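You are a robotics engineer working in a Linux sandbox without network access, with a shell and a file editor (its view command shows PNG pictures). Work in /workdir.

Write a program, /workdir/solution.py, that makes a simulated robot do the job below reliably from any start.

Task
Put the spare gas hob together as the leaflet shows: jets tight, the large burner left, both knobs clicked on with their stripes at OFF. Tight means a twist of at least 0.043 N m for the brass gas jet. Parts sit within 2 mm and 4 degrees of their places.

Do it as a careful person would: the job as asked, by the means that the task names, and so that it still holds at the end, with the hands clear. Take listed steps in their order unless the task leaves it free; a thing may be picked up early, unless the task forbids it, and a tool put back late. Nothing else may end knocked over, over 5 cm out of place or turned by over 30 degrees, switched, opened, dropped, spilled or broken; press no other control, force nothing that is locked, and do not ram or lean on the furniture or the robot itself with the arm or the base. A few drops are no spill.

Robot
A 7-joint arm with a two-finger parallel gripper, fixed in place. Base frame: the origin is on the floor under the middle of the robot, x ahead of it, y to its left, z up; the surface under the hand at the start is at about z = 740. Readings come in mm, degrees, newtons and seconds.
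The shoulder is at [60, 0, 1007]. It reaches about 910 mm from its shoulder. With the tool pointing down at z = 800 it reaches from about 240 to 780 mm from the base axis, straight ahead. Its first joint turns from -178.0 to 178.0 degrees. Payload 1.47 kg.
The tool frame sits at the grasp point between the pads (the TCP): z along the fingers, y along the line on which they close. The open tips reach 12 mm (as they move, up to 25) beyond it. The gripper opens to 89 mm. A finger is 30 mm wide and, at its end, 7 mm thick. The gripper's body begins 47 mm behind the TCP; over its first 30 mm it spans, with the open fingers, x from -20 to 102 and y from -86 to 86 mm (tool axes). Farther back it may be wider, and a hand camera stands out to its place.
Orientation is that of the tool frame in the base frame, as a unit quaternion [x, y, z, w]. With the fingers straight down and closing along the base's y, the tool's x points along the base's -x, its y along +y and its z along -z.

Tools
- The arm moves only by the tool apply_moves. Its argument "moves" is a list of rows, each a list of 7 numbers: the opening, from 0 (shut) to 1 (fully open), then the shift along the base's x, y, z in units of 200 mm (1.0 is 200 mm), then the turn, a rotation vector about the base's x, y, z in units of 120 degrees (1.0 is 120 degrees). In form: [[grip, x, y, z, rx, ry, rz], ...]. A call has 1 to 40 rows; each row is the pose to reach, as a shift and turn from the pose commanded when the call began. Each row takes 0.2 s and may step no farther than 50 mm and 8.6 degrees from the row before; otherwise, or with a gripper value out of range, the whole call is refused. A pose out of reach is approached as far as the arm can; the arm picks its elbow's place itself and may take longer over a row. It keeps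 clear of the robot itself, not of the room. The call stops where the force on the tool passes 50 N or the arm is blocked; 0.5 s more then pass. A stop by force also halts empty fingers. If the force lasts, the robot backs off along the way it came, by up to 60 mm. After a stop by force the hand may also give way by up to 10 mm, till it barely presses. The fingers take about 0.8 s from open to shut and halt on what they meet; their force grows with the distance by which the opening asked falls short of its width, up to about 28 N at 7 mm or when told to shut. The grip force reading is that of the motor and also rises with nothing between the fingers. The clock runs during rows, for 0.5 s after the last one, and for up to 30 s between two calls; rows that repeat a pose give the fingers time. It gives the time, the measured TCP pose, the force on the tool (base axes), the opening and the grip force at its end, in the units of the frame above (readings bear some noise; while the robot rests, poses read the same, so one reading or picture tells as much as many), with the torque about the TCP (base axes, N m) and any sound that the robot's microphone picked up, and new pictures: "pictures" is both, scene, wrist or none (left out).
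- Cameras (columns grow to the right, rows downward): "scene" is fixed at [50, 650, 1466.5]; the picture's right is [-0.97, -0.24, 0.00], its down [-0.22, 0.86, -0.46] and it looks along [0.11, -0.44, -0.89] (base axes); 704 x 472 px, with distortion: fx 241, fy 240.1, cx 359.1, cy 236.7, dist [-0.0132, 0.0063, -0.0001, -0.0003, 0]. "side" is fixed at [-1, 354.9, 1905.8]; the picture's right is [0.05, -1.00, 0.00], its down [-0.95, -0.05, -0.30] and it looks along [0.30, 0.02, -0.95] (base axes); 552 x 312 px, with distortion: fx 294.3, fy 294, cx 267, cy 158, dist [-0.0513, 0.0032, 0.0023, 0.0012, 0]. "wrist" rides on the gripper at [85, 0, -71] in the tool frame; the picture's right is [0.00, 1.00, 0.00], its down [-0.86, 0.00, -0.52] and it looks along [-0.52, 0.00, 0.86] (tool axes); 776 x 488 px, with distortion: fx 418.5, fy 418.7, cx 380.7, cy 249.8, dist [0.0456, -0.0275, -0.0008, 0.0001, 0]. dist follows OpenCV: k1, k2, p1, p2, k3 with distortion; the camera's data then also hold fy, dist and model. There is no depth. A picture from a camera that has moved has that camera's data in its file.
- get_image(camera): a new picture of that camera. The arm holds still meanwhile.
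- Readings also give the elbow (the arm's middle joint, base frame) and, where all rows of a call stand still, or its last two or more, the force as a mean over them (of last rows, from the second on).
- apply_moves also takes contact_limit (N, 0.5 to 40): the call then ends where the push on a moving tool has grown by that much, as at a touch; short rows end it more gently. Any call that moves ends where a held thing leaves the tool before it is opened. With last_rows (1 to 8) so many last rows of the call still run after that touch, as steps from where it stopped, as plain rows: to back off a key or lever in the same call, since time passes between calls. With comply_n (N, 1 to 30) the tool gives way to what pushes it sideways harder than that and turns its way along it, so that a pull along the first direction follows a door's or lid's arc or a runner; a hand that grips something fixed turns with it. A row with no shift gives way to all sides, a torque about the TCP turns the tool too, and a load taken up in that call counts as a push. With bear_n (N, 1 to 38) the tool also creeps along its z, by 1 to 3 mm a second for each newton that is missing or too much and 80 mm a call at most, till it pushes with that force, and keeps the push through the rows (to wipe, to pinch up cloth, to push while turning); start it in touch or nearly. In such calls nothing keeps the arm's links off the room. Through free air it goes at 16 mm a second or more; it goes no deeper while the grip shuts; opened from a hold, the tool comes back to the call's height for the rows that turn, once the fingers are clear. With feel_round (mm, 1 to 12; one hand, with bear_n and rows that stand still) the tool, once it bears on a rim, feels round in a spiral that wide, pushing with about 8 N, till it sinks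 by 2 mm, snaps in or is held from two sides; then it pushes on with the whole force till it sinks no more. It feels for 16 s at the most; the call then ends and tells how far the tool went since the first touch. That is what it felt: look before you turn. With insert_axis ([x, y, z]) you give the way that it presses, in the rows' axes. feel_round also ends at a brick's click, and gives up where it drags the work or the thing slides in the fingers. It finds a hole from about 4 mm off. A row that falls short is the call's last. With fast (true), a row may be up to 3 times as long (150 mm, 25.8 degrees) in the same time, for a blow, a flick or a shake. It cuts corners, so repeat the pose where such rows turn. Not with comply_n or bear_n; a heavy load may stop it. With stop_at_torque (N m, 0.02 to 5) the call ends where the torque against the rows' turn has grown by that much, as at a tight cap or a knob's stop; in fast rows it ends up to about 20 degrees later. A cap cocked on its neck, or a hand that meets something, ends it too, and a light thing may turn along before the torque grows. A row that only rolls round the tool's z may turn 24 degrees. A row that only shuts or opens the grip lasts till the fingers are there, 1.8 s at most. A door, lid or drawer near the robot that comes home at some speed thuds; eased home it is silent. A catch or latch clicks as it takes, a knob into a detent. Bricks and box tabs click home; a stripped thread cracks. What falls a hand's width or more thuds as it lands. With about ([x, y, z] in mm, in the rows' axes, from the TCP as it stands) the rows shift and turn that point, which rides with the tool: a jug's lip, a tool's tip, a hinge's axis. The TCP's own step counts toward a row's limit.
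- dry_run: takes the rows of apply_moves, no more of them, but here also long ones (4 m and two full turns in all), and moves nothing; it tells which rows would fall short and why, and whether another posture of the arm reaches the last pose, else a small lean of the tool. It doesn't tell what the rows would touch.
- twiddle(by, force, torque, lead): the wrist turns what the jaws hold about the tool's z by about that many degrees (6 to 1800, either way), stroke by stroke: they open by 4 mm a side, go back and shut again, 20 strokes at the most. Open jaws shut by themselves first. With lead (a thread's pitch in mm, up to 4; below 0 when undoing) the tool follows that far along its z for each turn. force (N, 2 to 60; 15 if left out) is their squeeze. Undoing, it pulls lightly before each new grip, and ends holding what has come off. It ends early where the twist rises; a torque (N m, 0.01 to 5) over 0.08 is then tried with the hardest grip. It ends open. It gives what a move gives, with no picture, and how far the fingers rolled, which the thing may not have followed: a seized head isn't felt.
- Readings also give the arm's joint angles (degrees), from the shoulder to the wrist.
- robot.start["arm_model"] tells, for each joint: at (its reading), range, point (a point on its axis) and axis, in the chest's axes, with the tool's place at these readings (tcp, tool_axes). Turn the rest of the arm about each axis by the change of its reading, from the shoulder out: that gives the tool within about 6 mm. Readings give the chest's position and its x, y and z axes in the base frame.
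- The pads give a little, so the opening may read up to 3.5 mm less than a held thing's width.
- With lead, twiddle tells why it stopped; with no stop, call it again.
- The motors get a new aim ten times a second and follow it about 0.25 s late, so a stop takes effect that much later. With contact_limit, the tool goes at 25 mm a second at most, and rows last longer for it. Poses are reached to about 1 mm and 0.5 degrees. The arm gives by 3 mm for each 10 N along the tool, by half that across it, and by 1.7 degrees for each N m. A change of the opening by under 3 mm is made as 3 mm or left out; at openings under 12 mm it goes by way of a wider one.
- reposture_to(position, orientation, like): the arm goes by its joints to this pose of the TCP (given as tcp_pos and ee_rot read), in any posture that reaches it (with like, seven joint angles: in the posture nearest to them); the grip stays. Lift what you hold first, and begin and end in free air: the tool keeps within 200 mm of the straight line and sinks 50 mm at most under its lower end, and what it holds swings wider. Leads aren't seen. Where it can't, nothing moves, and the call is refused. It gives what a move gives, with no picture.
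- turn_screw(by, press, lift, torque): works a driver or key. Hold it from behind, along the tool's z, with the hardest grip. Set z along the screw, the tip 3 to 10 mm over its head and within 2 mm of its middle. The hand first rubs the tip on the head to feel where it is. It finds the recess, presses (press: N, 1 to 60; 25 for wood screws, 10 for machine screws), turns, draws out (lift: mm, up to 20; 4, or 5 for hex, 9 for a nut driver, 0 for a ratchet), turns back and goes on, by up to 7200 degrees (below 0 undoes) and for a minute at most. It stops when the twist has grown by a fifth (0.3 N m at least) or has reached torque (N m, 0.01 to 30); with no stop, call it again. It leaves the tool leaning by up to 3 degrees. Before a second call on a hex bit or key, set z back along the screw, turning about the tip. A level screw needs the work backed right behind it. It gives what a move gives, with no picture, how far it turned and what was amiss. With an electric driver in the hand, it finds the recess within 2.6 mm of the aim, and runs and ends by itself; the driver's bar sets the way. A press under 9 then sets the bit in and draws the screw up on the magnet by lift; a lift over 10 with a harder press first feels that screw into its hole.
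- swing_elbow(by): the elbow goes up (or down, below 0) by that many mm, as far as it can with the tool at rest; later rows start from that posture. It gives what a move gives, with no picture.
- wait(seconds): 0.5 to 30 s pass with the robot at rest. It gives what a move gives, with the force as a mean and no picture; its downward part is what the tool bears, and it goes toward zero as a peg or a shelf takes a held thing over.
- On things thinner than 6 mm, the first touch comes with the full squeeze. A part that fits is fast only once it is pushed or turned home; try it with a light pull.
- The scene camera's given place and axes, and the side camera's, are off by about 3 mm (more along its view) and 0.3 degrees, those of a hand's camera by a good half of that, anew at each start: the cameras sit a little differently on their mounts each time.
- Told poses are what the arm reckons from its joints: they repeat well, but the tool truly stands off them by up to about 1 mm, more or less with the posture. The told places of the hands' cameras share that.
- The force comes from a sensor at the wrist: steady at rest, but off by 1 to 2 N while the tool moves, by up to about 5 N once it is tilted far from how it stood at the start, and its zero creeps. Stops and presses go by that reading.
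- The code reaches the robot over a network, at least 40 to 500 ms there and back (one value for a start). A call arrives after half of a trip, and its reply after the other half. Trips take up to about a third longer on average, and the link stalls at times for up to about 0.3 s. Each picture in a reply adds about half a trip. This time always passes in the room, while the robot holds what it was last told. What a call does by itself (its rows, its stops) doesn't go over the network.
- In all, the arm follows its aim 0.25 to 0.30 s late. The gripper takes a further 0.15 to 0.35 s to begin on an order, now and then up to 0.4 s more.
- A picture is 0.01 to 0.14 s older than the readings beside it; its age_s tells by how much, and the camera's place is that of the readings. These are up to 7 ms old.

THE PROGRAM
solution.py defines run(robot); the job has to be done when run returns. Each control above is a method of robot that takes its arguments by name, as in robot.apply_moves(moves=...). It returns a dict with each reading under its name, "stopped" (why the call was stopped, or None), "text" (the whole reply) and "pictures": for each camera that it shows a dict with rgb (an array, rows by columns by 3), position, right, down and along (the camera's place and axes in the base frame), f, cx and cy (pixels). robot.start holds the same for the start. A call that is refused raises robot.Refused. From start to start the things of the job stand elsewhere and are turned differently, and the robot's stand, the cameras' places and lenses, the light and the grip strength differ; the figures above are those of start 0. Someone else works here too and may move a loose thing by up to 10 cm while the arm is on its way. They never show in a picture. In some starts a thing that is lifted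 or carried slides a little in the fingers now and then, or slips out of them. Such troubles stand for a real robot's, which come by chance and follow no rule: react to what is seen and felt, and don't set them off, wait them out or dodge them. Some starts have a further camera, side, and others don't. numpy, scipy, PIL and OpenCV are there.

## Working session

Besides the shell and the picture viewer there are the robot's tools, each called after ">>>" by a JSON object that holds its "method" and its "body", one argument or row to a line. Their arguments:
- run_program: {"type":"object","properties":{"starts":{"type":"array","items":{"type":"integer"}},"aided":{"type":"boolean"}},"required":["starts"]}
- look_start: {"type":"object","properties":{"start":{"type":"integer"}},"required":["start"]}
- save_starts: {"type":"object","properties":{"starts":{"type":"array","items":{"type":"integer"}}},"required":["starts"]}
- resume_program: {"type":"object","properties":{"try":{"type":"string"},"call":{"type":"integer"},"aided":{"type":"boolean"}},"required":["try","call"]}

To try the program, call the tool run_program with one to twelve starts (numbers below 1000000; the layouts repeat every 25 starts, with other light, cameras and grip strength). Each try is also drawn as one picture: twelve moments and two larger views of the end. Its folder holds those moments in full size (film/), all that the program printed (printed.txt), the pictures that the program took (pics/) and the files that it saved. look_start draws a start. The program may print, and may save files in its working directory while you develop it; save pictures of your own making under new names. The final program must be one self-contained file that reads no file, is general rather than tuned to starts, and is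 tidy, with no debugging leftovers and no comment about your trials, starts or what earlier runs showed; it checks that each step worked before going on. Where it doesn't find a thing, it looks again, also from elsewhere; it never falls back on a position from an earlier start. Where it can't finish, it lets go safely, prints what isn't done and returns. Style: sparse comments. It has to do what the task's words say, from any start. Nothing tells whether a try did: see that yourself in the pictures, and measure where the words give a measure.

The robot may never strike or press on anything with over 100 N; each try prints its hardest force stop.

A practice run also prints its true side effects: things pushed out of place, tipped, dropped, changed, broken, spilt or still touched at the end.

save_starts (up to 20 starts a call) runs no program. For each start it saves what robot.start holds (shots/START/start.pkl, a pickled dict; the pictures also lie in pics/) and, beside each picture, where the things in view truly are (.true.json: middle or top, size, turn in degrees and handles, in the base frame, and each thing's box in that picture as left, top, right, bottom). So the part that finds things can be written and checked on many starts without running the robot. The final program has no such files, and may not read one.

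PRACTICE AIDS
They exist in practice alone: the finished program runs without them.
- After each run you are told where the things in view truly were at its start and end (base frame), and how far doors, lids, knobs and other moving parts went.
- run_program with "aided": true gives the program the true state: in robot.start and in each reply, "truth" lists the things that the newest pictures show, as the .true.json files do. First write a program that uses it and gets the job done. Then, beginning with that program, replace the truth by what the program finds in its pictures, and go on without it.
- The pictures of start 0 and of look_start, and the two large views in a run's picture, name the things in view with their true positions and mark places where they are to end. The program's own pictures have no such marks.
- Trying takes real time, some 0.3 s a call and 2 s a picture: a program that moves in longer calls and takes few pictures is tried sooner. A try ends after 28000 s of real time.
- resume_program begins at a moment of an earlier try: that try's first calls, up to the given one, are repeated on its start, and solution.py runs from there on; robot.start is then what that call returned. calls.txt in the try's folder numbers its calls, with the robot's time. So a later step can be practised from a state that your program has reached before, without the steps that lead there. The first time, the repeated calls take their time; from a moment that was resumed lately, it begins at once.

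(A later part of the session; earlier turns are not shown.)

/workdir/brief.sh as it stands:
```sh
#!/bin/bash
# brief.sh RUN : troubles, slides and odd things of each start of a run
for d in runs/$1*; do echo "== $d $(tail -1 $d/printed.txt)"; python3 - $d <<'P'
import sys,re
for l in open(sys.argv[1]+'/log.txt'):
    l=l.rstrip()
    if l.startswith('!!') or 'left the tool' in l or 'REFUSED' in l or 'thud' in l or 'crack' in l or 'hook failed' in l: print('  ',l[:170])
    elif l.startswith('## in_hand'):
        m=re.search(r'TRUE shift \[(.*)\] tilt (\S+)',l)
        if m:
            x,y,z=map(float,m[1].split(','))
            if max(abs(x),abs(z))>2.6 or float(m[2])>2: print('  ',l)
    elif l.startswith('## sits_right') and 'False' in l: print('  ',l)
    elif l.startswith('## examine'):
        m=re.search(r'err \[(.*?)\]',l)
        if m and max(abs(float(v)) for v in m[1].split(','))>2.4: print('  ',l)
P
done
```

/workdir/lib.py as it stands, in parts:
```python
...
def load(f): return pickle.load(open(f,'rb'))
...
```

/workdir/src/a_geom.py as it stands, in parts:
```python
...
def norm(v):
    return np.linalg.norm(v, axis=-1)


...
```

>>> {"method": "run_program", "body": {
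  "starts": [500,506,511,512,515,519,520,521,522,524,516,513],
  "aided": true
}}

```text
start 500: the program ran to its end; ended at 885 s after 481 calls; force stops 0; side effects: none; picture: runs/033_start500/film.png
truly, at the start (base frame, mm): spare gas hob middle [446.0, 379.0, 770.0], turned -41.0 degrees; mixing tube middle [379.0, 59.0, 753.0], turned 15.0 degrees; steel drip ring middle [503.0, 19.0, 747.0], turned -51.0 degrees; large burner crown middle [747.0, -91.0, 749.0], turned -121.0 degrees; large burner cap middle [595.0, -91.0, 748.0], turned 120.0 degrees; iron pan support middle [729.0, 128.0, 768.0], turned 43.0 degrees; mixing tube middle [237.0, 305.0, 753.0], turned 19.0 degrees; steel drip ring middle [142.0, 535.0, 747.0], turned 25.0 degrees; small burner crown middle [-55.0, 605.0, 749.0], turned -161.0 degrees; small burner cap middle [84.0, 729.0, 748.0], turned 126.0 degrees; iron pan support middle [293.0, 674.0, 768.0], turned 26.0 degrees; brass gas jet middle [376.0, 163.0, 747.0], turned -146.0 degrees; black gas knob middle [419.0, 128.0, 753.0], turned -39.0 degrees; brass gas jet middle [333.0, 189.0, 747.0], turned 119.0 degrees; black gas knob middle [132.0, 337.0, 753.0], turned -11.0 degrees
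truly, at the end (base frame, mm): spare gas hob middle [446.0, 379.0, 770.0], turned -41.0 degrees; mixing tube middle [524.0, 352.0, 803.0], turned 26.0 degrees; steel drip ring middle [525.0, 352.0, 797.0], turned -15.0 degrees; large burner crown middle [392.0, 468.0, 817.0], turned -58.0 degrees; large burner cap middle [393.0, 468.0, 828.0], turned 154.0 degrees; iron pan support middle [524.0, 351.0, 818.0], turned 49.0 degrees; mixing tube middle [392.0, 467.0, 803.0], turned 13.0 degrees; steel drip ring middle [392.0, 467.0, 797.0], turned -2.0 degrees; small burner crown middle [524.0, 352.0, 817.0], turned 136.0 degrees; small burner cap middle [524.0, 352.0, 828.0], turned 74.0 degrees; iron pan support middle [391.0, 467.0, 818.0], turned 49.0 degrees; black gas knob middle [446.0, 262.0, 805.0], turned -41.0 degrees; black gas knob middle [313.0, 378.0, 805.0], turned -42.0 degrees; gas hob leaflet middle [713.0, 520.0, 873.0], turned -45.0 degrees
calls 481 pictures 107 time 884.5

start 506: the program ran to its end; ended at 897 s after 491 calls; force stops 0; side effects: none; picture: runs/033_start506/film.png
truly, at the start (base frame, mm): spare gas hob middle [507.0, 449.0, 770.0], turned -45.0 degrees; mixing tube middle [326.0, 279.0, 753.0], turned -161.0 degrees; steel drip ring middle [560.0, 88.0, 747.0], turned 135.0 degrees; large burner crown middle [596.0, 197.0, 749.0], turned 44.0 degrees; large burner cap middle [665.0, -18.0, 748.0], turned -36.0 degrees; iron pan support middle [783.0, 173.0, 768.0], turned -74.0 degrees; mixing tube middle [270.0, 445.0, 753.0], turned 68.0 degrees; steel drip ring middle [138.0, 550.0, 747.0], turned 68.0 degrees; small burner crown middle [168.0, 724.0, 749.0], turned -131.0 degrees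; small burner cap middle [292.0, 592.0, 748.0], turned 70.0 degrees; iron pan support middle [348.0, 787.0, 768.0], turned -24.0 degrees; brass gas jet middle [369.0, 250.0, 747.0], turned -33.0 degrees; black gas knob middle [486.0, 158.0, 753.0], turned 142.0 degrees; brass gas jet middle [441.0, 245.0, 747.0], turned -26.0 degrees; black gas knob middle [313.0, 366.0, 753.0], turned -94.0 degrees
truly, at the end (base frame, mm): spare gas hob middle [507.0, 449.0, 770.0], turned -45.0 degrees; mixing tube middle [583.0, 416.0, 803.0], turned -168.0 degrees; steel drip ring middle [583.0, 417.0, 797.0], turned 164.0 degrees; large burner crown middle [458.0, 540.0, 817.0], turned 77.0 degrees; large burner cap middle [459.0, 541.0, 828.0], turned 4.0 degrees; iron pan support middle [583.0, 417.0, 818.0], turned -45.0 degrees; mixing tube middle [458.0, 540.0, 803.0], turned 64.0 degrees; steel drip ring middle [459.0, 540.0, 797.0], turned 39.0 degrees; small burner crown middle [583.0, 417.0, 817.0], turned -174.0 degrees; small burner cap middle [584.0, 416.0, 828.0], turned 40.0 degrees; iron pan support middle [457.0, 539.0, 818.0], turned -45.0 degrees; brass gas jet middle [583.0, 416.0, 799.0], turned 119.0 degrees; black gas knob middle [500.0, 332.0, 805.0], turned -45.0 degrees; brass gas jet middle [458.0, 540.0, 799.0], turned 158.0 degrees; black gas knob middle [375.0, 456.0, 805.0], turned -45.0 degrees; gas hob leaflet middle [718.0, 611.0, 873.0], turned -40.0 degrees
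calls 491 pictures 107 time 896.9

start 511: the program ran to its end; ended at 1019 s after 523 calls; force stops 0; side effects: none; picture: runs/033_start511/film.png
truly, at the start (base frame, mm): spare gas hob middle [631.0, 76.0, 770.0], turned -96.0 degrees; mixing tube middle [436.0, -135.0, 753.0], turned 45.0 degrees; steel drip ring middle [482.0, -248.0, 747.0], turned -74.0 degrees; large burner crown middle [533.0, -392.0, 749.0], turned 147.0 degrees; large burner cap middle [404.0, -397.0, 748.0], turned -64.0 degrees; iron pan support middle [763.0, -270.0, 768.0], turned -77.0 degrees; mixing tube middle [511.0, 329.0, 753.0], turned -87.0 degrees; steel drip ring middle [510.0, 426.0, 747.0], turned 90.0 degrees; small burner crown middle [509.0, 555.0, 749.0], turned 14.0 degrees; small burner cap middle [408.0, 615.0, 748.0], turned -151.0 degrees; iron pan support middle [747.0, 488.0, 768.0], turned -40.0 degrees; brass gas jet middle [432.0, 243.0, 747.0], turned -73.0 degrees; black gas knob middle [390.0, 11.0, 753.0], turned 47.0 degrees; brass gas jet middle [463.0, 125.0, 747.0], turned 140.0 degrees; black gas knob middle [433.0, 321.0, 753.0], turned 137.0 degrees
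truly, at the end (base frame, mm): spare gas hob middle [631.0, 76.0, 770.0], turned -96.0 degrees; mixing tube middle [652.0, -4.0, 803.0], turned 64.0 degrees; steel drip ring middle [653.0, -4.0, 797.0], turned -44.0 degrees; large burner crown middle [672.0, 171.0, 817.0], turned -169.0 degrees; large burner cap middle [672.0, 170.0, 828.0], turned -18.0 degrees; iron pan support middle [653.0, -4.0, 818.0], turned -96.0 degrees; mixing tube middle [671.0, 170.0, 803.0], turned -59.0 degrees; steel drip ring middle [671.0, 171.0, 797.0], turned 63.0 degrees; small burner crown middle [652.0, -4.0, 817.0], turned -38.0 degrees; small burner cap middle [652.0, -4.0, 828.0], turned 163.0 degrees; iron pan support middle [671.0, 170.0, 818.0], turned -96.0 degrees; black gas knob middle [535.0, 9.0, 805.0], turned -96.0 degrees; black gas knob middle [554.0, 184.0, 805.0], turned -96.0 degrees; gas hob leaflet middle [910.0, 98.0, 873.0], turned -90.0 degrees
stopped in row 7: the held thing left the tool; the commanded pose is now the measured one; trying again
calls 523 pictures 123 time 1018.6

start 512: the program ran to its end; ended at 864 s after 483 calls; force stops 0; side effects: none; picture: runs/033_start512/film.png
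truly, at the start (base frame, mm): spare gas hob middle [442.0, 477.0, 770.0], turned -43.0 degrees; mixing tube middle [181.0, 439.0, 753.0], turned 137.0 degrees; steel drip ring middle [605.0, 206.0, 747.0], turned -52.0 degrees; large burner crown middle [678.0, 11.0, 749.0], turned 63.0 degrees; large burner cap middle [588.0, 60.0, 748.0], turned 58.0 degrees; iron pan support middle [770.0, 324.0, 768.0], turned 8.0 degrees; mixing tube middle [244.0, 419.0, 753.0], turned 140.0 degrees; steel drip ring middle [183.0, 603.0, 747.0], turned -49.0 degrees; small burner crown middle [75.0, 745.0, 749.0], turned 114.0 degrees; small burner cap middle [51.0, 658.0, 748.0], turned 174.0 degrees; iron pan support middle [257.0, 788.0, 768.0], turned 176.0 degrees; brass gas jet middle [389.0, 300.0, 747.0], turned -80.0 degrees; black gas knob middle [420.0, 234.0, 753.0], turned -23.0 degrees; brass gas jet middle [327.0, 304.0, 747.0], turned -20.0 degrees; black gas knob middle [127.0, 496.0, 753.0], turned 147.0 degrees
truly, at the end (base frame, mm): spare gas hob middle [442.0, 477.0, 770.0], turned -43.0 degrees; mixing tube middle [391.0, 567.0, 803.0], turned 141.0 degrees; steel drip ring middle [518.0, 447.0, 797.0], turned -27.0 degrees; large burner crown middle [391.0, 567.0, 817.0], turned 122.0 degrees; large burner cap middle [392.0, 567.0, 828.0], turned 113.0 degrees; iron pan support middle [520.0, 446.0, 818.0], turned 47.0 degrees; mixing tube middle [518.0, 446.0, 803.0], turned 123.0 degrees; steel drip ring middle [391.0, 568.0, 797.0], turned -69.0 degrees; small burner crown middle [519.0, 446.0, 817.0], turned 69.0 degrees; small burner cap middle [520.0, 446.0, 828.0], turned 127.0 degrees; iron pan support middle [391.0, 566.0, 818.0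], turned 137.0 degrees; black gas knob middle [438.0, 360.0, 805.0], turned -43.0 degrees; black gas knob middle [310.0, 481.0, 805.0], turned -43.0 degrees; gas hob leaflet middle [669.0, 697.0, 873.0], turned -47.0 degrees
the jet is no longer where it was; trying again
calls 483 pictures 109 time 863.9

start 515: the program ran to its end; ended at 986 s after 510 calls; force stops 0; side effects: none; picture: runs/033_start515/film.png
truly, at the start (base frame, mm): spare gas hob middle [674.0, 111.0, 770.0], turned -94.0 degrees; mixing tube middle [509.0, -2.0, 753.0], turned 5.0 degrees; steel drip ring middle [469.0, -168.0, 747.0], turned -96.0 degrees; large burner crown middle [584.0, -261.0, 749.0], turned 142.0 degrees; large burner cap middle [483.0, -325.0, 748.0], turned -133.0 degrees; iron pan support middle [721.0, -254.0, 768.0], turned -94.0 degrees; mixing tube middle [468.0, 183.0, 753.0], turned -177.0 degrees; steel drip ring middle [520.0, 459.0, 747.0], turned 37.0 degrees; small burner crown middle [581.0, 584.0, 749.0], turned -84.0 degrees; small burner cap middle [451.0, 631.0, 748.0], turned 76.0 degrees; iron pan support middle [777.0, 479.0, 768.0], turned -47.0 degrees; brass gas jet middle [460.0, 40.0, 747.0], turned 86.0 degrees; black gas knob middle [444.0, -26.0, 753.0], turned -105.0 degrees; brass gas jet middle [400.0, 132.0, 747.0], turned 24.0 degrees; black gas knob middle [485.0, 310.0, 753.0], turned 34.0 degrees
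truly, at the end (base frame, mm): spare gas hob middle [674.0, 111.0, 770.0], turned -95.0 degrees; mixing tube middle [697.0, 31.0, 803.0], turned 8.0 degrees; steel drip ring middle [697.0, 31.0, 797.0], turned -69.0 degrees; large burner crown middle [711.0, 207.0, 817.0], turned -174.0 degrees; large burner cap middle [712.0, 207.0, 828.0], turned -83.0 degrees; iron pan support middle [697.0, 31.0, 818.0], turned -95.0 degrees; mixing tube middle [712.0, 206.0, 803.0], turned -169.0 degrees; steel drip ring middle [712.0, 205.0, 797.0], turned 11.0 degrees; small burner crown middle [697.0, 31.0, 817.0], turned -118.0 degrees; small burner cap middle [698.0, 31.0, 828.0], turned 36.0 degrees; iron pan support middle [711.0, 207.0, 818.0], turned -95.0 degrees; black gas knob middle [580.0, 41.0, 805.0], turned -95.0 degrees; black gas knob middle [594.0, 216.0, 805.0], turned -95.0 degrees; gas hob leaflet middle [941.0, 54.0, 873.0], turned -85.0 degrees
stopped in row 1: the held thing left the tool; the commanded pose is now the measured one; trying again
stopped in row 1: the held thing left the tool; the commanded pose is now the measured one; trying again
calls 510 pictures 118 time 986.0

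start 519: the program ran to its end; ended at 1107 s after 553 calls; force stops 0; side effects: none; picture: runs/033_start519/film.png
truly, at the start (base frame, mm): spare gas hob middle [443.0, 421.0, 770.0], turned -49.0 degrees; mixing tube middle [347.0, 215.0, 753.0], turned -156.0 degrees; steel drip ring middle [503.0, 90.0, 747.0], turned 134.0 degrees; large burner crown middle [807.0, -22.0, 749.0], turned -166.0 degrees; large burner cap middle [647.0, 24.0, 748.0], turned 120.0 degrees; iron pan support middle [758.0, 138.0, 768.0], turned 41.0 degrees; mixing tube middle [246.0, 300.0, 753.0], turned 110.0 degrees; steel drip ring middle [96.0, 497.0, 747.0], turned -45.0 degrees; small burner crown middle [29.0, 625.0, 749.0], turned -173.0 degrees; small burner cap middle [47.0, 756.0, 748.0], turned -54.0 degrees; iron pan support middle [242.0, 667.0, 768.0], turned -19.0 degrees; brass gas jet middle [383.0, 112.0, 747.0], turned -15.0 degrees; black gas knob middle [393.0, 178.0, 753.0], turned -10.0 degrees; brass gas jet middle [306.0, 321.0, 747.0], turned 98.0 degrees; black gas knob middle [196.0, 382.0, 753.0], turned 1.0 degrees
truly, at the end (base frame, mm): spare gas hob middle [443.0, 421.0, 770.0], turned -49.0 degrees; mixing tube middle [517.0, 383.0, 803.0], turned -155.0 degrees; steel drip ring middle [517.0, 383.0, 797.0], turned 166.0 degrees; large burner crown middle [402.0, 515.0, 817.0], turned -123.0 degrees; large burner cap middle [402.0, 514.0, 828.0], turned 175.0 degrees; iron pan support middle [517.0, 382.0, 818.0], turned 41.0 degrees; mixing tube middle [401.0, 515.0, 803.0], turned 103.0 degrees; steel drip ring middle [402.0, 515.0, 797.0], turned -76.0 degrees; small burner crown middle [516.0, 382.0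, 817.0], turned 134.0 degrees; small burner cap middle [517.0, 382.0, 828.0], turned -105.0 degrees; iron pan support middle [401.0, 516.0, 818.0], turned -49.0 degrees; brass gas jet middle [517.0, 382.0, 799.0], turned 137.0 degrees; black gas knob middle [428.0, 305.0, 805.0], turned -49.0 degrees; black gas knob middle [312.0, 437.0, 805.0], turned -49.0 degrees; gas hob leaflet middle [702.0, 584.0, 873.0], turned -43.0 degrees
the drip ring is no longer where it was; trying again
stopped in row 1: the held thing left the tool; the commanded pose is now the measured one; trying again
calls 553 pictures 127 time 1106.3

start 520: the program ran to its end; ended at 1273 s after 636 calls; force stops 0; side effects: none; picture: runs/033_start520/film.png
truly, at the start (base frame, mm): spare gas hob middle [455.0, 356.0, 770.0], turned -39.0 degrees; mixing tube middle [574.0, -85.0, 753.0], turned 50.0 degrees; steel drip ring middle [528.0, 23.0, 747.0], turned -29.0 degrees; large burner crown middle [707.0, -39.0, 749.0], turned 145.0 degrees; large burner cap middle [657.0, -140.0, 748.0], turned -159.0 degrees; iron pan support middle [758.0, 135.0, 768.0], turned -65.0 degrees; mixing tube middle [289.0, 250.0, 753.0], turned 70.0 degrees; steel drip ring middle [-46.0, 568.0, 747.0], turned -62.0 degrees; small burner crown middle [125.0, 535.0, 749.0], turned -57.0 degrees; small burner cap middle [84.0, 657.0, 748.0], turned -97.0 degrees; iron pan support middle [280.0, 639.0, 768.0], turned 149.0 degrees; brass gas jet middle [443.0, 126.0, 747.0], turned 55.0 degrees; black gas knob middle [581.0, 121.0, 753.0], turned 148.0 degrees; brass gas jet middle [350.0, 113.0, 747.0], turned 27.0 degrees; black gas knob middle [201.0, 354.0, 753.0],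 turned 36.0 degrees
truly, at the end (base frame, mm): spare gas hob middle [455.0, 356.0, 770.0], turned -39.0 degrees; mixing tube middle [534.0, 330.0, 803.0], turned -6.0 degrees; steel drip ring middle [534.0, 330.0, 797.0], turned 2.0 degrees; large burner crown middle [398.0, 441.0, 817.0], turned -159.0 degrees; large burner cap middle [398.0, 442.0, 828.0], turned -94.0 degrees; iron pan support middle [534.0, 330.0, 818.0], turned -39.0 degrees; mixing tube middle [398.0, 441.0, 803.0], turned 71.0 degrees; steel drip ring middle [398.0, 441.0, 797.0], turned -109.0 degrees; small burner crown middle [534.0, 330.0, 817.0], turned -101.0 degrees; small burner cap middle [534.0, 330.0, 828.0], turned -150.0 degrees; iron pan support middle [398.0, 442.0, 818.0], turned 140.0 degrees; brass gas jet middle [398.0, 442.0, 799.0], turned 167.0 degrees; black gas knob middle [459.0, 239.0, 805.0], turned -40.0 degrees; brass gas jet middle [534.0, 330.0, 799.0], turned 149.0 degrees; black gas knob middle [323.0, 351.0, 805.0], turned -40.0 degrees; gas hob leaflet middle [663.0, 538.0, 873.0], turned -49.0 degrees
stopped in row 2: the held thing left the tool; the commanded pose is now the measured one; trying again
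the knob has slid in the fingers; trying again
calls 636 pictures 140 time 1272.7

start 521: the program ran to its end; ended at 1005 s after 560 calls; force stops 0; side effects: none; picture: runs/033_start521/film.png
truly, at the start (base frame, mm): spare gas hob middle [461.0, 398.0, 770.0], turned -44.0 degrees; mixing tube middle [319.0, 267.0, 753.0], turned -44.0 degrees; steel drip ring middle [553.0, 113.0, 747.0], turned -47.0 degrees; large burner crown middle [744.0, 2.0, 749.0], turned -124.0 degrees; large burner cap middle [657.0, 46.0, 748.0], turned -125.0 degrees; iron pan support middle [778.0, 275.0, 768.0], turned 60.0 degrees; mixing tube middle [149.0, 517.0, 753.0], turned -55.0 degrees; steel drip ring middle [16.0, 540.0, 747.0], turned 129.0 degrees; small burner crown middle [139.0, 595.0, 749.0], turned -117.0 degrees; small burner cap middle [114.0, 757.0, 748.0], turned 93.0 degrees; iron pan support middle [280.0, 656.0, 768.0], turned -28.0 degrees; brass gas jet middle [400.0, 157.0, 747.0], turned 2.0 degrees; black gas knob middle [323.0, 198.0, 753.0], turned -62.0 degrees; brass gas jet middle [251.0, 365.0, 747.0], turned 21.0 degrees; black gas knob middle [195.0, 409.0, 753.0], turned -55.0 degrees
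truly, at the end (base frame, mm): spare gas hob middle [461.0, 398.0, 770.0], turned -44.0 degrees; mixing tube middle [537.0, 365.0, 803.0], turned -52.0 degrees; steel drip ring middle [537.0, 364.0, 797.0], turned -23.0 degrees; large burner crown middle [411.0, 489.0, 817.0], turned -69.0 degrees; large burner cap middle [412.0, 489.0, 828.0], turned -71.0 degrees; iron pan support middle [537.0, 365.0, 818.0], turned 46.0 degrees; mixing tube middle [411.0, 489.0, 803.0], turned -86.0 degrees; steel drip ring middle [411.0, 489.0, 797.0], turned 89.0 degrees; small burner crown middle [537.0, 366.0, 817.0], turned -161.0 degrees; small burner cap middle [538.0, 366.0, 828.0], turned 45.0 degrees; iron pan support middle [410.0, 489.0, 818.0], turned -44.0 degrees; brass gas jet middle [410.0, 488.0, 799.0], turned 161.0 degrees; black gas knob middle [455.0, 281.0, 805.0], turned -44.0 degrees; brass gas jet middle [537.0, 366.0, 799.0], turned 114.0 degrees; black gas knob middle [328.0, 404.0, 805.0], turned -45.0 degrees; gas hob leaflet middle [644.0, 623.0, 873.0], turned -42.0 degrees
the fingers did not get the jet; trying again
calls 560 pictures 124 time 1005.1

start 522: the program ran to its end; ended at 939 s after 493 calls; force stops 0; side effects: none; picture: runs/033_start522/film.png
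truly, at the start (base frame, mm): spare gas hob middle [663.0, 109.0, 770.0], turned -93.0 degrees; mixing tube middle [483.0, 99.0, 753.0], turned -89.0 degrees; steel drip ring middle [575.0, -183.0, 747.0], turned -92.0 degrees; large burner crown middle [574.0, -310.0, 749.0], turned -30.0 degrees; large burner cap middle [453.0, -303.0, 748.0], turned 137.0 degrees; iron pan support middle [754.0, -268.0, 768.0], turned -172.0 degrees; mixing tube middle [414.0, 390.0, 753.0], turned 35.0 degrees; steel drip ring middle [503.0, 405.0, 747.0], turned -90.0 degrees; small burner crown middle [470.0, 525.0, 749.0], turned 140.0 degrees; small burner cap middle [461.0, 605.0, 748.0], turned 156.0 degrees; iron pan support middle [707.0, 430.0, 768.0], turned -120.0 degrees; brass gas jet middle [427.0, 60.0, 747.0], turned -95.0 degrees; black gas knob middle [438.0, -88.0, 753.0], turned 103.0 degrees; brass gas jet middle [505.0, 193.0, 747.0], turned 169.0 degrees; black gas knob middle [477.0, 275.0, 753.0], turned -167.0 degrees
truly, at the end (base frame, mm): spare gas hob middle [663.0, 109.0, 770.0], turned -93.0 degrees; mixing tube middle [690.0, 30.0, 803.0], turned -99.0 degrees; steel drip ring middle [690.0, 30.0, 797.0], turned -69.0 degrees; large burner crown middle [698.0, 206.0, 817.0], turned 19.0 degrees; large burner cap middle [699.0, 206.0, 828.0], turned 177.0 degrees; iron pan support middle [690.0, 30.0, 818.0], turned 177.0 degrees; mixing tube middle [698.0, 206.0, 803.0], turned 53.0 degrees; steel drip ring middle [699.0, 206.0, 797.0], turned -115.0 degrees; small burner crown middle [690.0, 30.0, 817.0], turned 90.0 degrees; small burner cap middle [690.0, 30.0, 828.0], turned 102.0 degrees; iron pan support middle [698.0, 206.0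, 818.0], turned 177.0 degrees; brass gas jet middle [689.0, 30.0, 799.0], turned 71.0 degrees; black gas knob middle [572.0, 36.0, 805.0], turned -92.0 degrees; brass gas jet middle [698.0, 206.0, 799.0], turned 86.0 degrees; black gas knob middle [580.0, 212.0, 805.0], turned -93.0 degrees; gas hob leaflet middle [952.0, 141.0, 873.0], turned -84.0 degrees
calls 493 pictures 115 time 938.5

start 524: the program ran to its end; ended at 838 s after 447 calls; force stops 0; side effects: none; picture: runs/033_start524/film.png
truly, at the start (base frame, mm): spare gas hob middle [393.0, 397.0, 770.0], turned -43.0 degrees; mixing tube middle [291.0, 214.0, 753.0], turned -53.0 degrees; steel drip ring middle [475.0, 70.0, 747.0], turned -31.0 degrees; large burner crown middle [741.0, 147.0, 749.0], turned 51.0 degrees; large burner cap middle [570.0, -50.0, 748.0], turned 176.0 degrees; iron pan support middle [611.0, 196.0, 768.0], turned -47.0 degrees; mixing tube middle [91.0, 376.0, 753.0], turned 133.0 degrees; steel drip ring middle [75.0, 508.0, 747.0], turned 153.0 degrees; small burner crown middle [27.0, 742.0, 749.0], turned 17.0 degrees; small burner cap middle [144.0, 774.0, 748.0], turned 144.0 degrees; iron pan support middle [200.0, 651.0, 768.0], turned 130.0 degrees; brass gas jet middle [242.0, 275.0, 747.0], turned 174.0 degrees; black gas knob middle [374.0, 172.0, 753.0], turned 6.0 degrees; brass gas jet middle [273.0, 167.0, 747.0], turned -115.0 degrees; black gas knob middle [164.0, 370.0, 753.0], turned -156.0 degrees
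truly, at the end (base frame, mm): spare gas hob middle [393.0, 396.0, 770.0], turned -43.0 degrees; mixing tube middle [469.0, 366.0, 803.0], turned -58.0 degrees; steel drip ring middle [470.0, 367.0, 797.0], turned 1.0 degrees; large burner crown middle [342.0, 487.0, 817.0], turned 114.0 degrees; large burner cap middle [342.0, 487.0, 828.0], turned -118.0 degrees; iron pan support middle [469.0, 366.0, 818.0], turned -43.0 degrees; mixing tube middle [342.0, 486.0, 803.0], turned 156.0 degrees; steel drip ring middle [343.0, 486.0, 797.0], turned 126.0 degrees; small burner crown middle [470.0, 366.0, 817.0], turned -33.0 degrees; small burner cap middle [470.0, 366.0, 828.0], turned 101.0 degrees; iron pan support middle [341.0, 486.0, 818.0], turned 137.0 degrees; brass gas jet middle [341.0, 486.0, 799.0], turned 164.0 degrees; black gas knob middle [389.0, 280.0, 805.0], turned -43.0 degrees; brass gas jet middle [469.0, 366.0, 799.0], turned 118.0 degrees; black gas knob middle [260.0, 400.0, 805.0], turned -43.0 degrees; gas hob leaflet middle [637.0, 554.0, 873.0], turned -39.0 degrees
calls 447 pictures 99 time 838.0

start 516: the program ran to its end; ended at 1004 s after 514 calls; force stops 0; side effects: none; picture: runs/033_start516/film.png
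truly, at the start (base frame, mm): spare gas hob middle [693.0, 109.0, 770.0], turned -90.0 degrees; mixing tube middle [509.0, 318.0, 753.0], turned 92.0 degrees; steel drip ring middle [586.0, -195.0, 747.0], turned 66.0 degrees; large burner crown middle [630.0, -368.0, 749.0], turned 51.0 degrees; large burner cap middle [530.0, -324.0, 748.0], turned 167.0 degrees; iron pan support middle [797.0, -218.0, 768.0], turned 137.0 degrees; mixing tube middle [529.0, 155.0, 753.0], turned 114.0 degrees; steel drip ring middle [553.0, 405.0, 747.0], turned -90.0 degrees; small burner crown middle [546.0, 506.0, 749.0], turned -106.0 degrees; small burner cap middle [585.0, 620.0, 748.0], turned 148.0 degrees; iron pan support middle [752.0, 454.0, 768.0], turned 39.0 degrees; brass gas jet middle [515.0, 49.0, 747.0], turned -162.0 degrees; black gas knob middle [464.0, -7.0, 753.0], turned -180.0 degrees; brass gas jet middle [476.0, 164.0, 747.0], turned 104.0 degrees; black gas knob middle [488.0, 263.0, 753.0], turned 130.0 degrees
truly, at the end (base frame, mm): spare gas hob middle [693.0, 109.0, 770.0], turned -90.0 degrees; mixing tube middle [723.0, 208.0, 803.0], turned 68.0 degrees; steel drip ring middle [722.0, 30.0, 797.0], turned 89.0 degrees; large burner crown middle [723.0, 208.0, 817.0], turned 101.0 degrees; large burner cap middle [722.0, 208.0, 828.0], turned -141.0 degrees; iron pan support middle [723.0, 32.0, 818.0], turned -179.0 degrees; mixing tube middle [722.0, 31.0, 803.0], turned 89.0 degrees; steel drip ring middle [724.0, 209.0, 797.0], turned -112.0 degrees; small burner crown middle [723.0, 32.0, 817.0], turned -150.0 degrees; small burner cap middle [723.0, 32.0, 828.0], turned 101.0 degrees; iron pan support middle [723.0, 208.0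, 818.0], turned 0.0 degrees; brass gas jet middle [723.0, 32.0, 799.0], turned 73.0 degrees; black gas knob middle [605.0, 32.0, 805.0], turned -90.0 degrees; brass gas jet middle [723.0, 208.0, 799.0], turned 110.0 degrees; black gas knob middle [605.0, 208.0, 805.0], turned -90.0 degrees; gas hob leaflet middle [1014.0, 197.0, 873.0], turned -90.0 degrees
calls 514 pictures 120 time 1003.7

start 513: the program ran to its end; ended at 1242 s after 648 calls; force stops 0; side effects: none; picture: runs/033_start513/film.png
truly, at the start (base frame, mm): spare gas hob middle [652.0, 8.0, 770.0], turned -90.0 degrees; mixing tube middle [476.0, 76.0, 753.0], turned 67.0 degrees; steel drip ring middle [525.0, -283.0, 747.0], turned 113.0 degrees; large burner crown middle [722.0, -491.0, 749.0], turned 73.0 degrees; large burner cap middle [509.0, -418.0, 748.0], turned -29.0 degrees; iron pan support middle [725.0, -311.0, 768.0], turned -177.0 degrees; mixing tube middle [497.0, -27.0, 753.0], turned -49.0 degrees; steel drip ring middle [452.0, 310.0, 747.0], turned 162.0 degrees; small burner crown middle [688.0, 257.0, 749.0], turned -90.0 degrees; small burner cap middle [565.0, 282.0, 748.0], turned 171.0 degrees; iron pan support middle [797.0, 427.0, 768.0], turned 29.0 degrees; brass gas jet middle [426.0, 121.0, 747.0], turned 172.0 degrees; black gas knob middle [490.0, -96.0, 753.0], turned 12.0 degrees; brass gas jet middle [491.0, 189.0, 747.0], turned -176.0 degrees; black gas knob middle [423.0, 197.0, 753.0], turned -125.0 degrees
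truly, at the end (base frame, mm): spare gas hob middle [652.0, 8.0, 770.0], turned -90.0 degrees; mixing tube middle [681.0, 107.0, 803.0], turned 74.0 degrees; steel drip ring middle [683.0, -70.0, 797.0], turned 138.0 degrees; large burner crown middle [682.0, 107.0, 817.0], turned 104.0 degrees; large burner cap middle [683.0, 107.0, 828.0], turned 37.0 degrees; iron pan support middle [683.0, -70.0, 818.0], turned -180.0 degrees; mixing tube middle [683.0, -70.0, 803.0], turned -49.0 degrees; steel drip ring middle [682.0, 106.0, 797.0], turned 133.0 degrees; small burner crown middle [682.0, -69.0, 817.0], turned -114.0 degrees; small burner cap middle [682.0, -69.0, 828.0], turned 140.0 degrees; iron pan support middle [682.0, 106.0, 818.0], turned 0.0 degrees; brass gas jet middle [682.0, -69.0, 799.0], turned 75.0 degrees; black gas knob middle [564.0, -69.0, 805.0], turned -90.0 degrees; brass gas jet middle [682.0, 107.0, 799.0], turned 98.0 degrees; black gas knob middle [564.0, 107.0, 805.0], turned -90.0 degrees; gas hob leaflet middle [952.0, 95.0, 873.0], turned -90.0 degrees
the small crown has slid in the fingers; trying again
stopped in row 1: the held thing left the tool; the commanded pose is now the measured one; trying again
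stopped in row 1: the held thing left the tool; the commanded pose is now the measured one; trying again
the large cap does not find its seat; trying again
stopped in row 1: the held thing left the tool; the commanded pose is now the measured one; trying again
calls 648 pictures 146 time 1242.0
```

```bash
cd /workdir; python3 endchk.py 033; ./brief.sh 033 | sed -E 's/Mz \S+ //; s/ q \[[^]]*\]//; s/; the commanded pose.*//' | cut -c1-170; grep -h "out of reach" runs/033*/log.txt | grep -v swing_elbow | sed -E 's/Mz \S+ //; s/ F \[[^]]*\]//; s/out of reach, approached as far as the arm can//' | cut -c1-200 | head
```

```text
runs/033_start500 14 parts, worst 1.6 ok
runs/033_start506 14 parts, worst 1.8 ok
runs/033_start511 14 parts, worst 1.4 ok
runs/033_start512 14 parts, worst 1.9 ok
runs/033_start513 14 parts, worst 1.1 ok
runs/033_start515 14 parts, worst 1.4 ok
runs/033_start516 14 parts, worst 2.1 ok
runs/033_start519 14 parts, worst 1.6 ok
runs/033_start520 14 parts, worst 1.9 ok
runs/033_start521 14 parts, worst 1.9 ok
runs/033_start522 14 parts, worst 0.8 ok
runs/033_start524 14 parts, worst 1.9 ok
== runs/033_start500 calls 481 pictures 107 time 884.5
== runs/033_start506 calls 491 pictures 107 time 896.9
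== runs/033_start511 calls 523 pictures 123 time 1018.6
   264 carry.travel.go t 564.4 [605.9, -93.9, 860.4] F [0.1, 0.2, -0.8] w 2.0 stopped in row 7: the held thing left the tool
   !! advance stopped in row 7: the held thing left the tool
== runs/033_start512 calls 483 pictures 109 time 863.9
   !! advance the jet is no longer where it was
== runs/033_start513 calls 648 pictures 146 time 1242.0
   ## in_hand large crown shift 0.6 share 0.92 TRUE shift [0.3, 0.1, 0.6] tilt 3
   ## in_hand small crown shift 4.0 share 0.84 TRUE shift [0.6, 2.1, 3.2] tilt 1
   !! advance the small crown has slid in the fingers
   348 carry.travel.go t 674.0 [520.3, -382.9, 872.6] F [0.7, -0.3, 0.0] w 0.0 heard: thud stopped in row 1: the held thing left the 
   !! advance stopped in row 1: the held thing left the tool
   396 travel.rise.go t 762.7 [530.9, -429.0, 816.7] F [0.7, -0.4, -0.1] w 1.2 stopped in row 1: the held thing left the tool
   !! advance stopped in row 1: the held thing left the tool
   ## in_hand large cap shift 2.6 share 0.74 TRUE shift [-0.8, -0.0, 3.3] tilt 0
   !! advance the large cap does not find its seat
   508 travel.rise.go t 985.6 [564.7, 281.7, 818.8] F [0.2, -0.2, -0.4] w 0.7 stopped in row 1: the held thing left the tool
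   !! advance stopped in row 1: the held thing left the tool
== runs/033_start515 calls 510 pictures 118 time 986.0
   320 travel.rise.go t 671.2 [581.2, 584.2, 809.8] F [0.7, 1.0, -0.3] w 0.0 stopped in row 1: the held thing left the tool
   !! advance stopped in row 1: the held thing left the tool
   321 clear_hand.rise.go t 672.3 [581.6, 584.3, 842.7] F [0.5, 0.9, -0.1] w 0.0 stopped in row 1: the held thing left the tool
   !! clear_hand stopped in row 1: the held thing left the tool
== runs/033_start516 calls 514 pictures 120 time 1003.7
== runs/033_start519 calls 553 pictures 127 time 1106.3
   !! advance the drip ring is no longer where it was
   426 travel.rise.go t 840.5 [229.3, 627.3, 848.1] F [-0.5, 0.0, -0.5] w 0.0 stopped in row 1: the held thing left the tool
   !! advance stopped in row 1: the held thing left the tool
== runs/033_start520 calls 636 pictures 140 time 1272.7
   211 travel.rise.go t 490.4 [574.9, -84.4, 869.0] F [-0.3, -0.4, -0.2] w 0.0 heard: thud stopped in row 2: the held thing left the
   !! advance stopped in row 2: the held thing left the tool
   ## in_hand drip ring shift 2.1 share 0.60 TRUE shift [0.4, 1.4, 3.3] tilt 1
   ## in_hand knob shift -0.0 share 0.00 TRUE shift [-0.2, 0.1, 4.9] tilt 1
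   !! advance the knob has slid in the fingers
== runs/033_start521 calls 560 pictures 124 time 1005.1
   !! advance the fingers did not get the jet
== runs/033_start522 calls 493 pictures 115 time 938.5
   ## in_hand jet shift 1.3 share 0.93 TRUE shift [-0.7, 0.1, 2.7] tilt 0
== runs/033_start524 calls 447 pictures 99 time 838.0
```

```bash
cd /workdir && cat > tol.py <<'P'
import sys,glob,pickle,numpy as np,collections
D=collections.defaultdict(list)
for d in sorted(sum([glob.glob(f'runs/{r}*') for r in sys.argv[1:]],[])):
    fs=sorted(glob.glob(d+'/v*.pkl'))
    T=pickle.load(open(fs[-1],'rb'))['T']
    J=[np.array(t['centre'][:2]) for t in T if t['name']=='brass gas jet' and abs(t['centre'][2]-799)<1.5]
    if len(J)<2: continue
    ax=(J[0]-J[1])/np.linalg.norm(J[0]-J[1]); m=np.mean(J,0); J=[m+88*ax,m-88*ax]
    h=[t for t in T if t['name']=='spare gas hob'][0]; a=np.radians(h['yaw']); R=np.array([[np.cos(a),-np.sin(a)],[np.sin(a),np.cos(a)]])
    for t in T:
        k=t['name'].split()[-1]
        if k in('ring','tube','crown','cap','support'):
            e=min((np.array(t['centre'][:2])-j for j in J),key=np.linalg.norm)
            D[t['name']].append((np.linalg.norm(e),d[5:],*(e@R)))
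for k,v in D.items():
    e=np.array([x[0] for x in v]); xy=np.array([x[2:] for x in v])
    print(k,len(e),'rms %.2f'%np.sqrt((e**2).mean()),'mean xy',xy.mean(0).round(2),'sd',xy.std(0).round(2),[(round(float(x[0]),1),x[1]) for x in sorted(v)[::-1][:4]])
P
python3 tol.py 028 030 032 033
```

```text
mixing tube 66 rms 0.80 mean xy [0.09 0.17] sd [0.52 0.57] [(1.6, '033_start515'), (1.4, '033_start516'), (1.4, '033_start513'), (1.4, '033_start521')]
steel drip ring 66 rms 1.23 mean xy [0.33 0.42] sd [0.82 0.75] [(2.4, '033_start515'), (2.2, '032_start23'), (2.2, '033_start516'), (2.2, '033_start524')]
large burner crown 33 rms 1.05 mean xy [0.11 0.58] sd [0.51 0.7 ] [(2.0, '028_start32'), (2.0, '032_start42'), (1.4, '033_start524'), (1.4, '032_start23')]
large burner cap 33 rms 1.31 mean xy [0.11 0.8 ] sd [0.58 0.85] [(2.2, '032_start42'), (2.2, '032_start18'), (2.2, '033_start521'), (2.2, '033_start500')]
iron pan support 66 rms 0.88 mean xy [ 0.13 -0.05] sd [0.61 0.62] [(1.4, '032_start73'), (1.4, '030_start23'), (1.4, '032_start42'), (1.4, '033_start506')]
small burner crown 33 rms 0.80 mean xy [ 0.07 -0.01] sd [0.61 0.51] [(1.4, '032_start17'), (1.4, '030_start23'), (1.1, '028_start83'), (1.1, '028_start80')]
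small burner cap 33 rms 0.89 mean xy [0.23 0.13] sd [0.64 0.56] [(2.0, '028_start80'), (1.4, '028_start32'), (1.4, '032_start17'), (1.4, '032_start23')]
```

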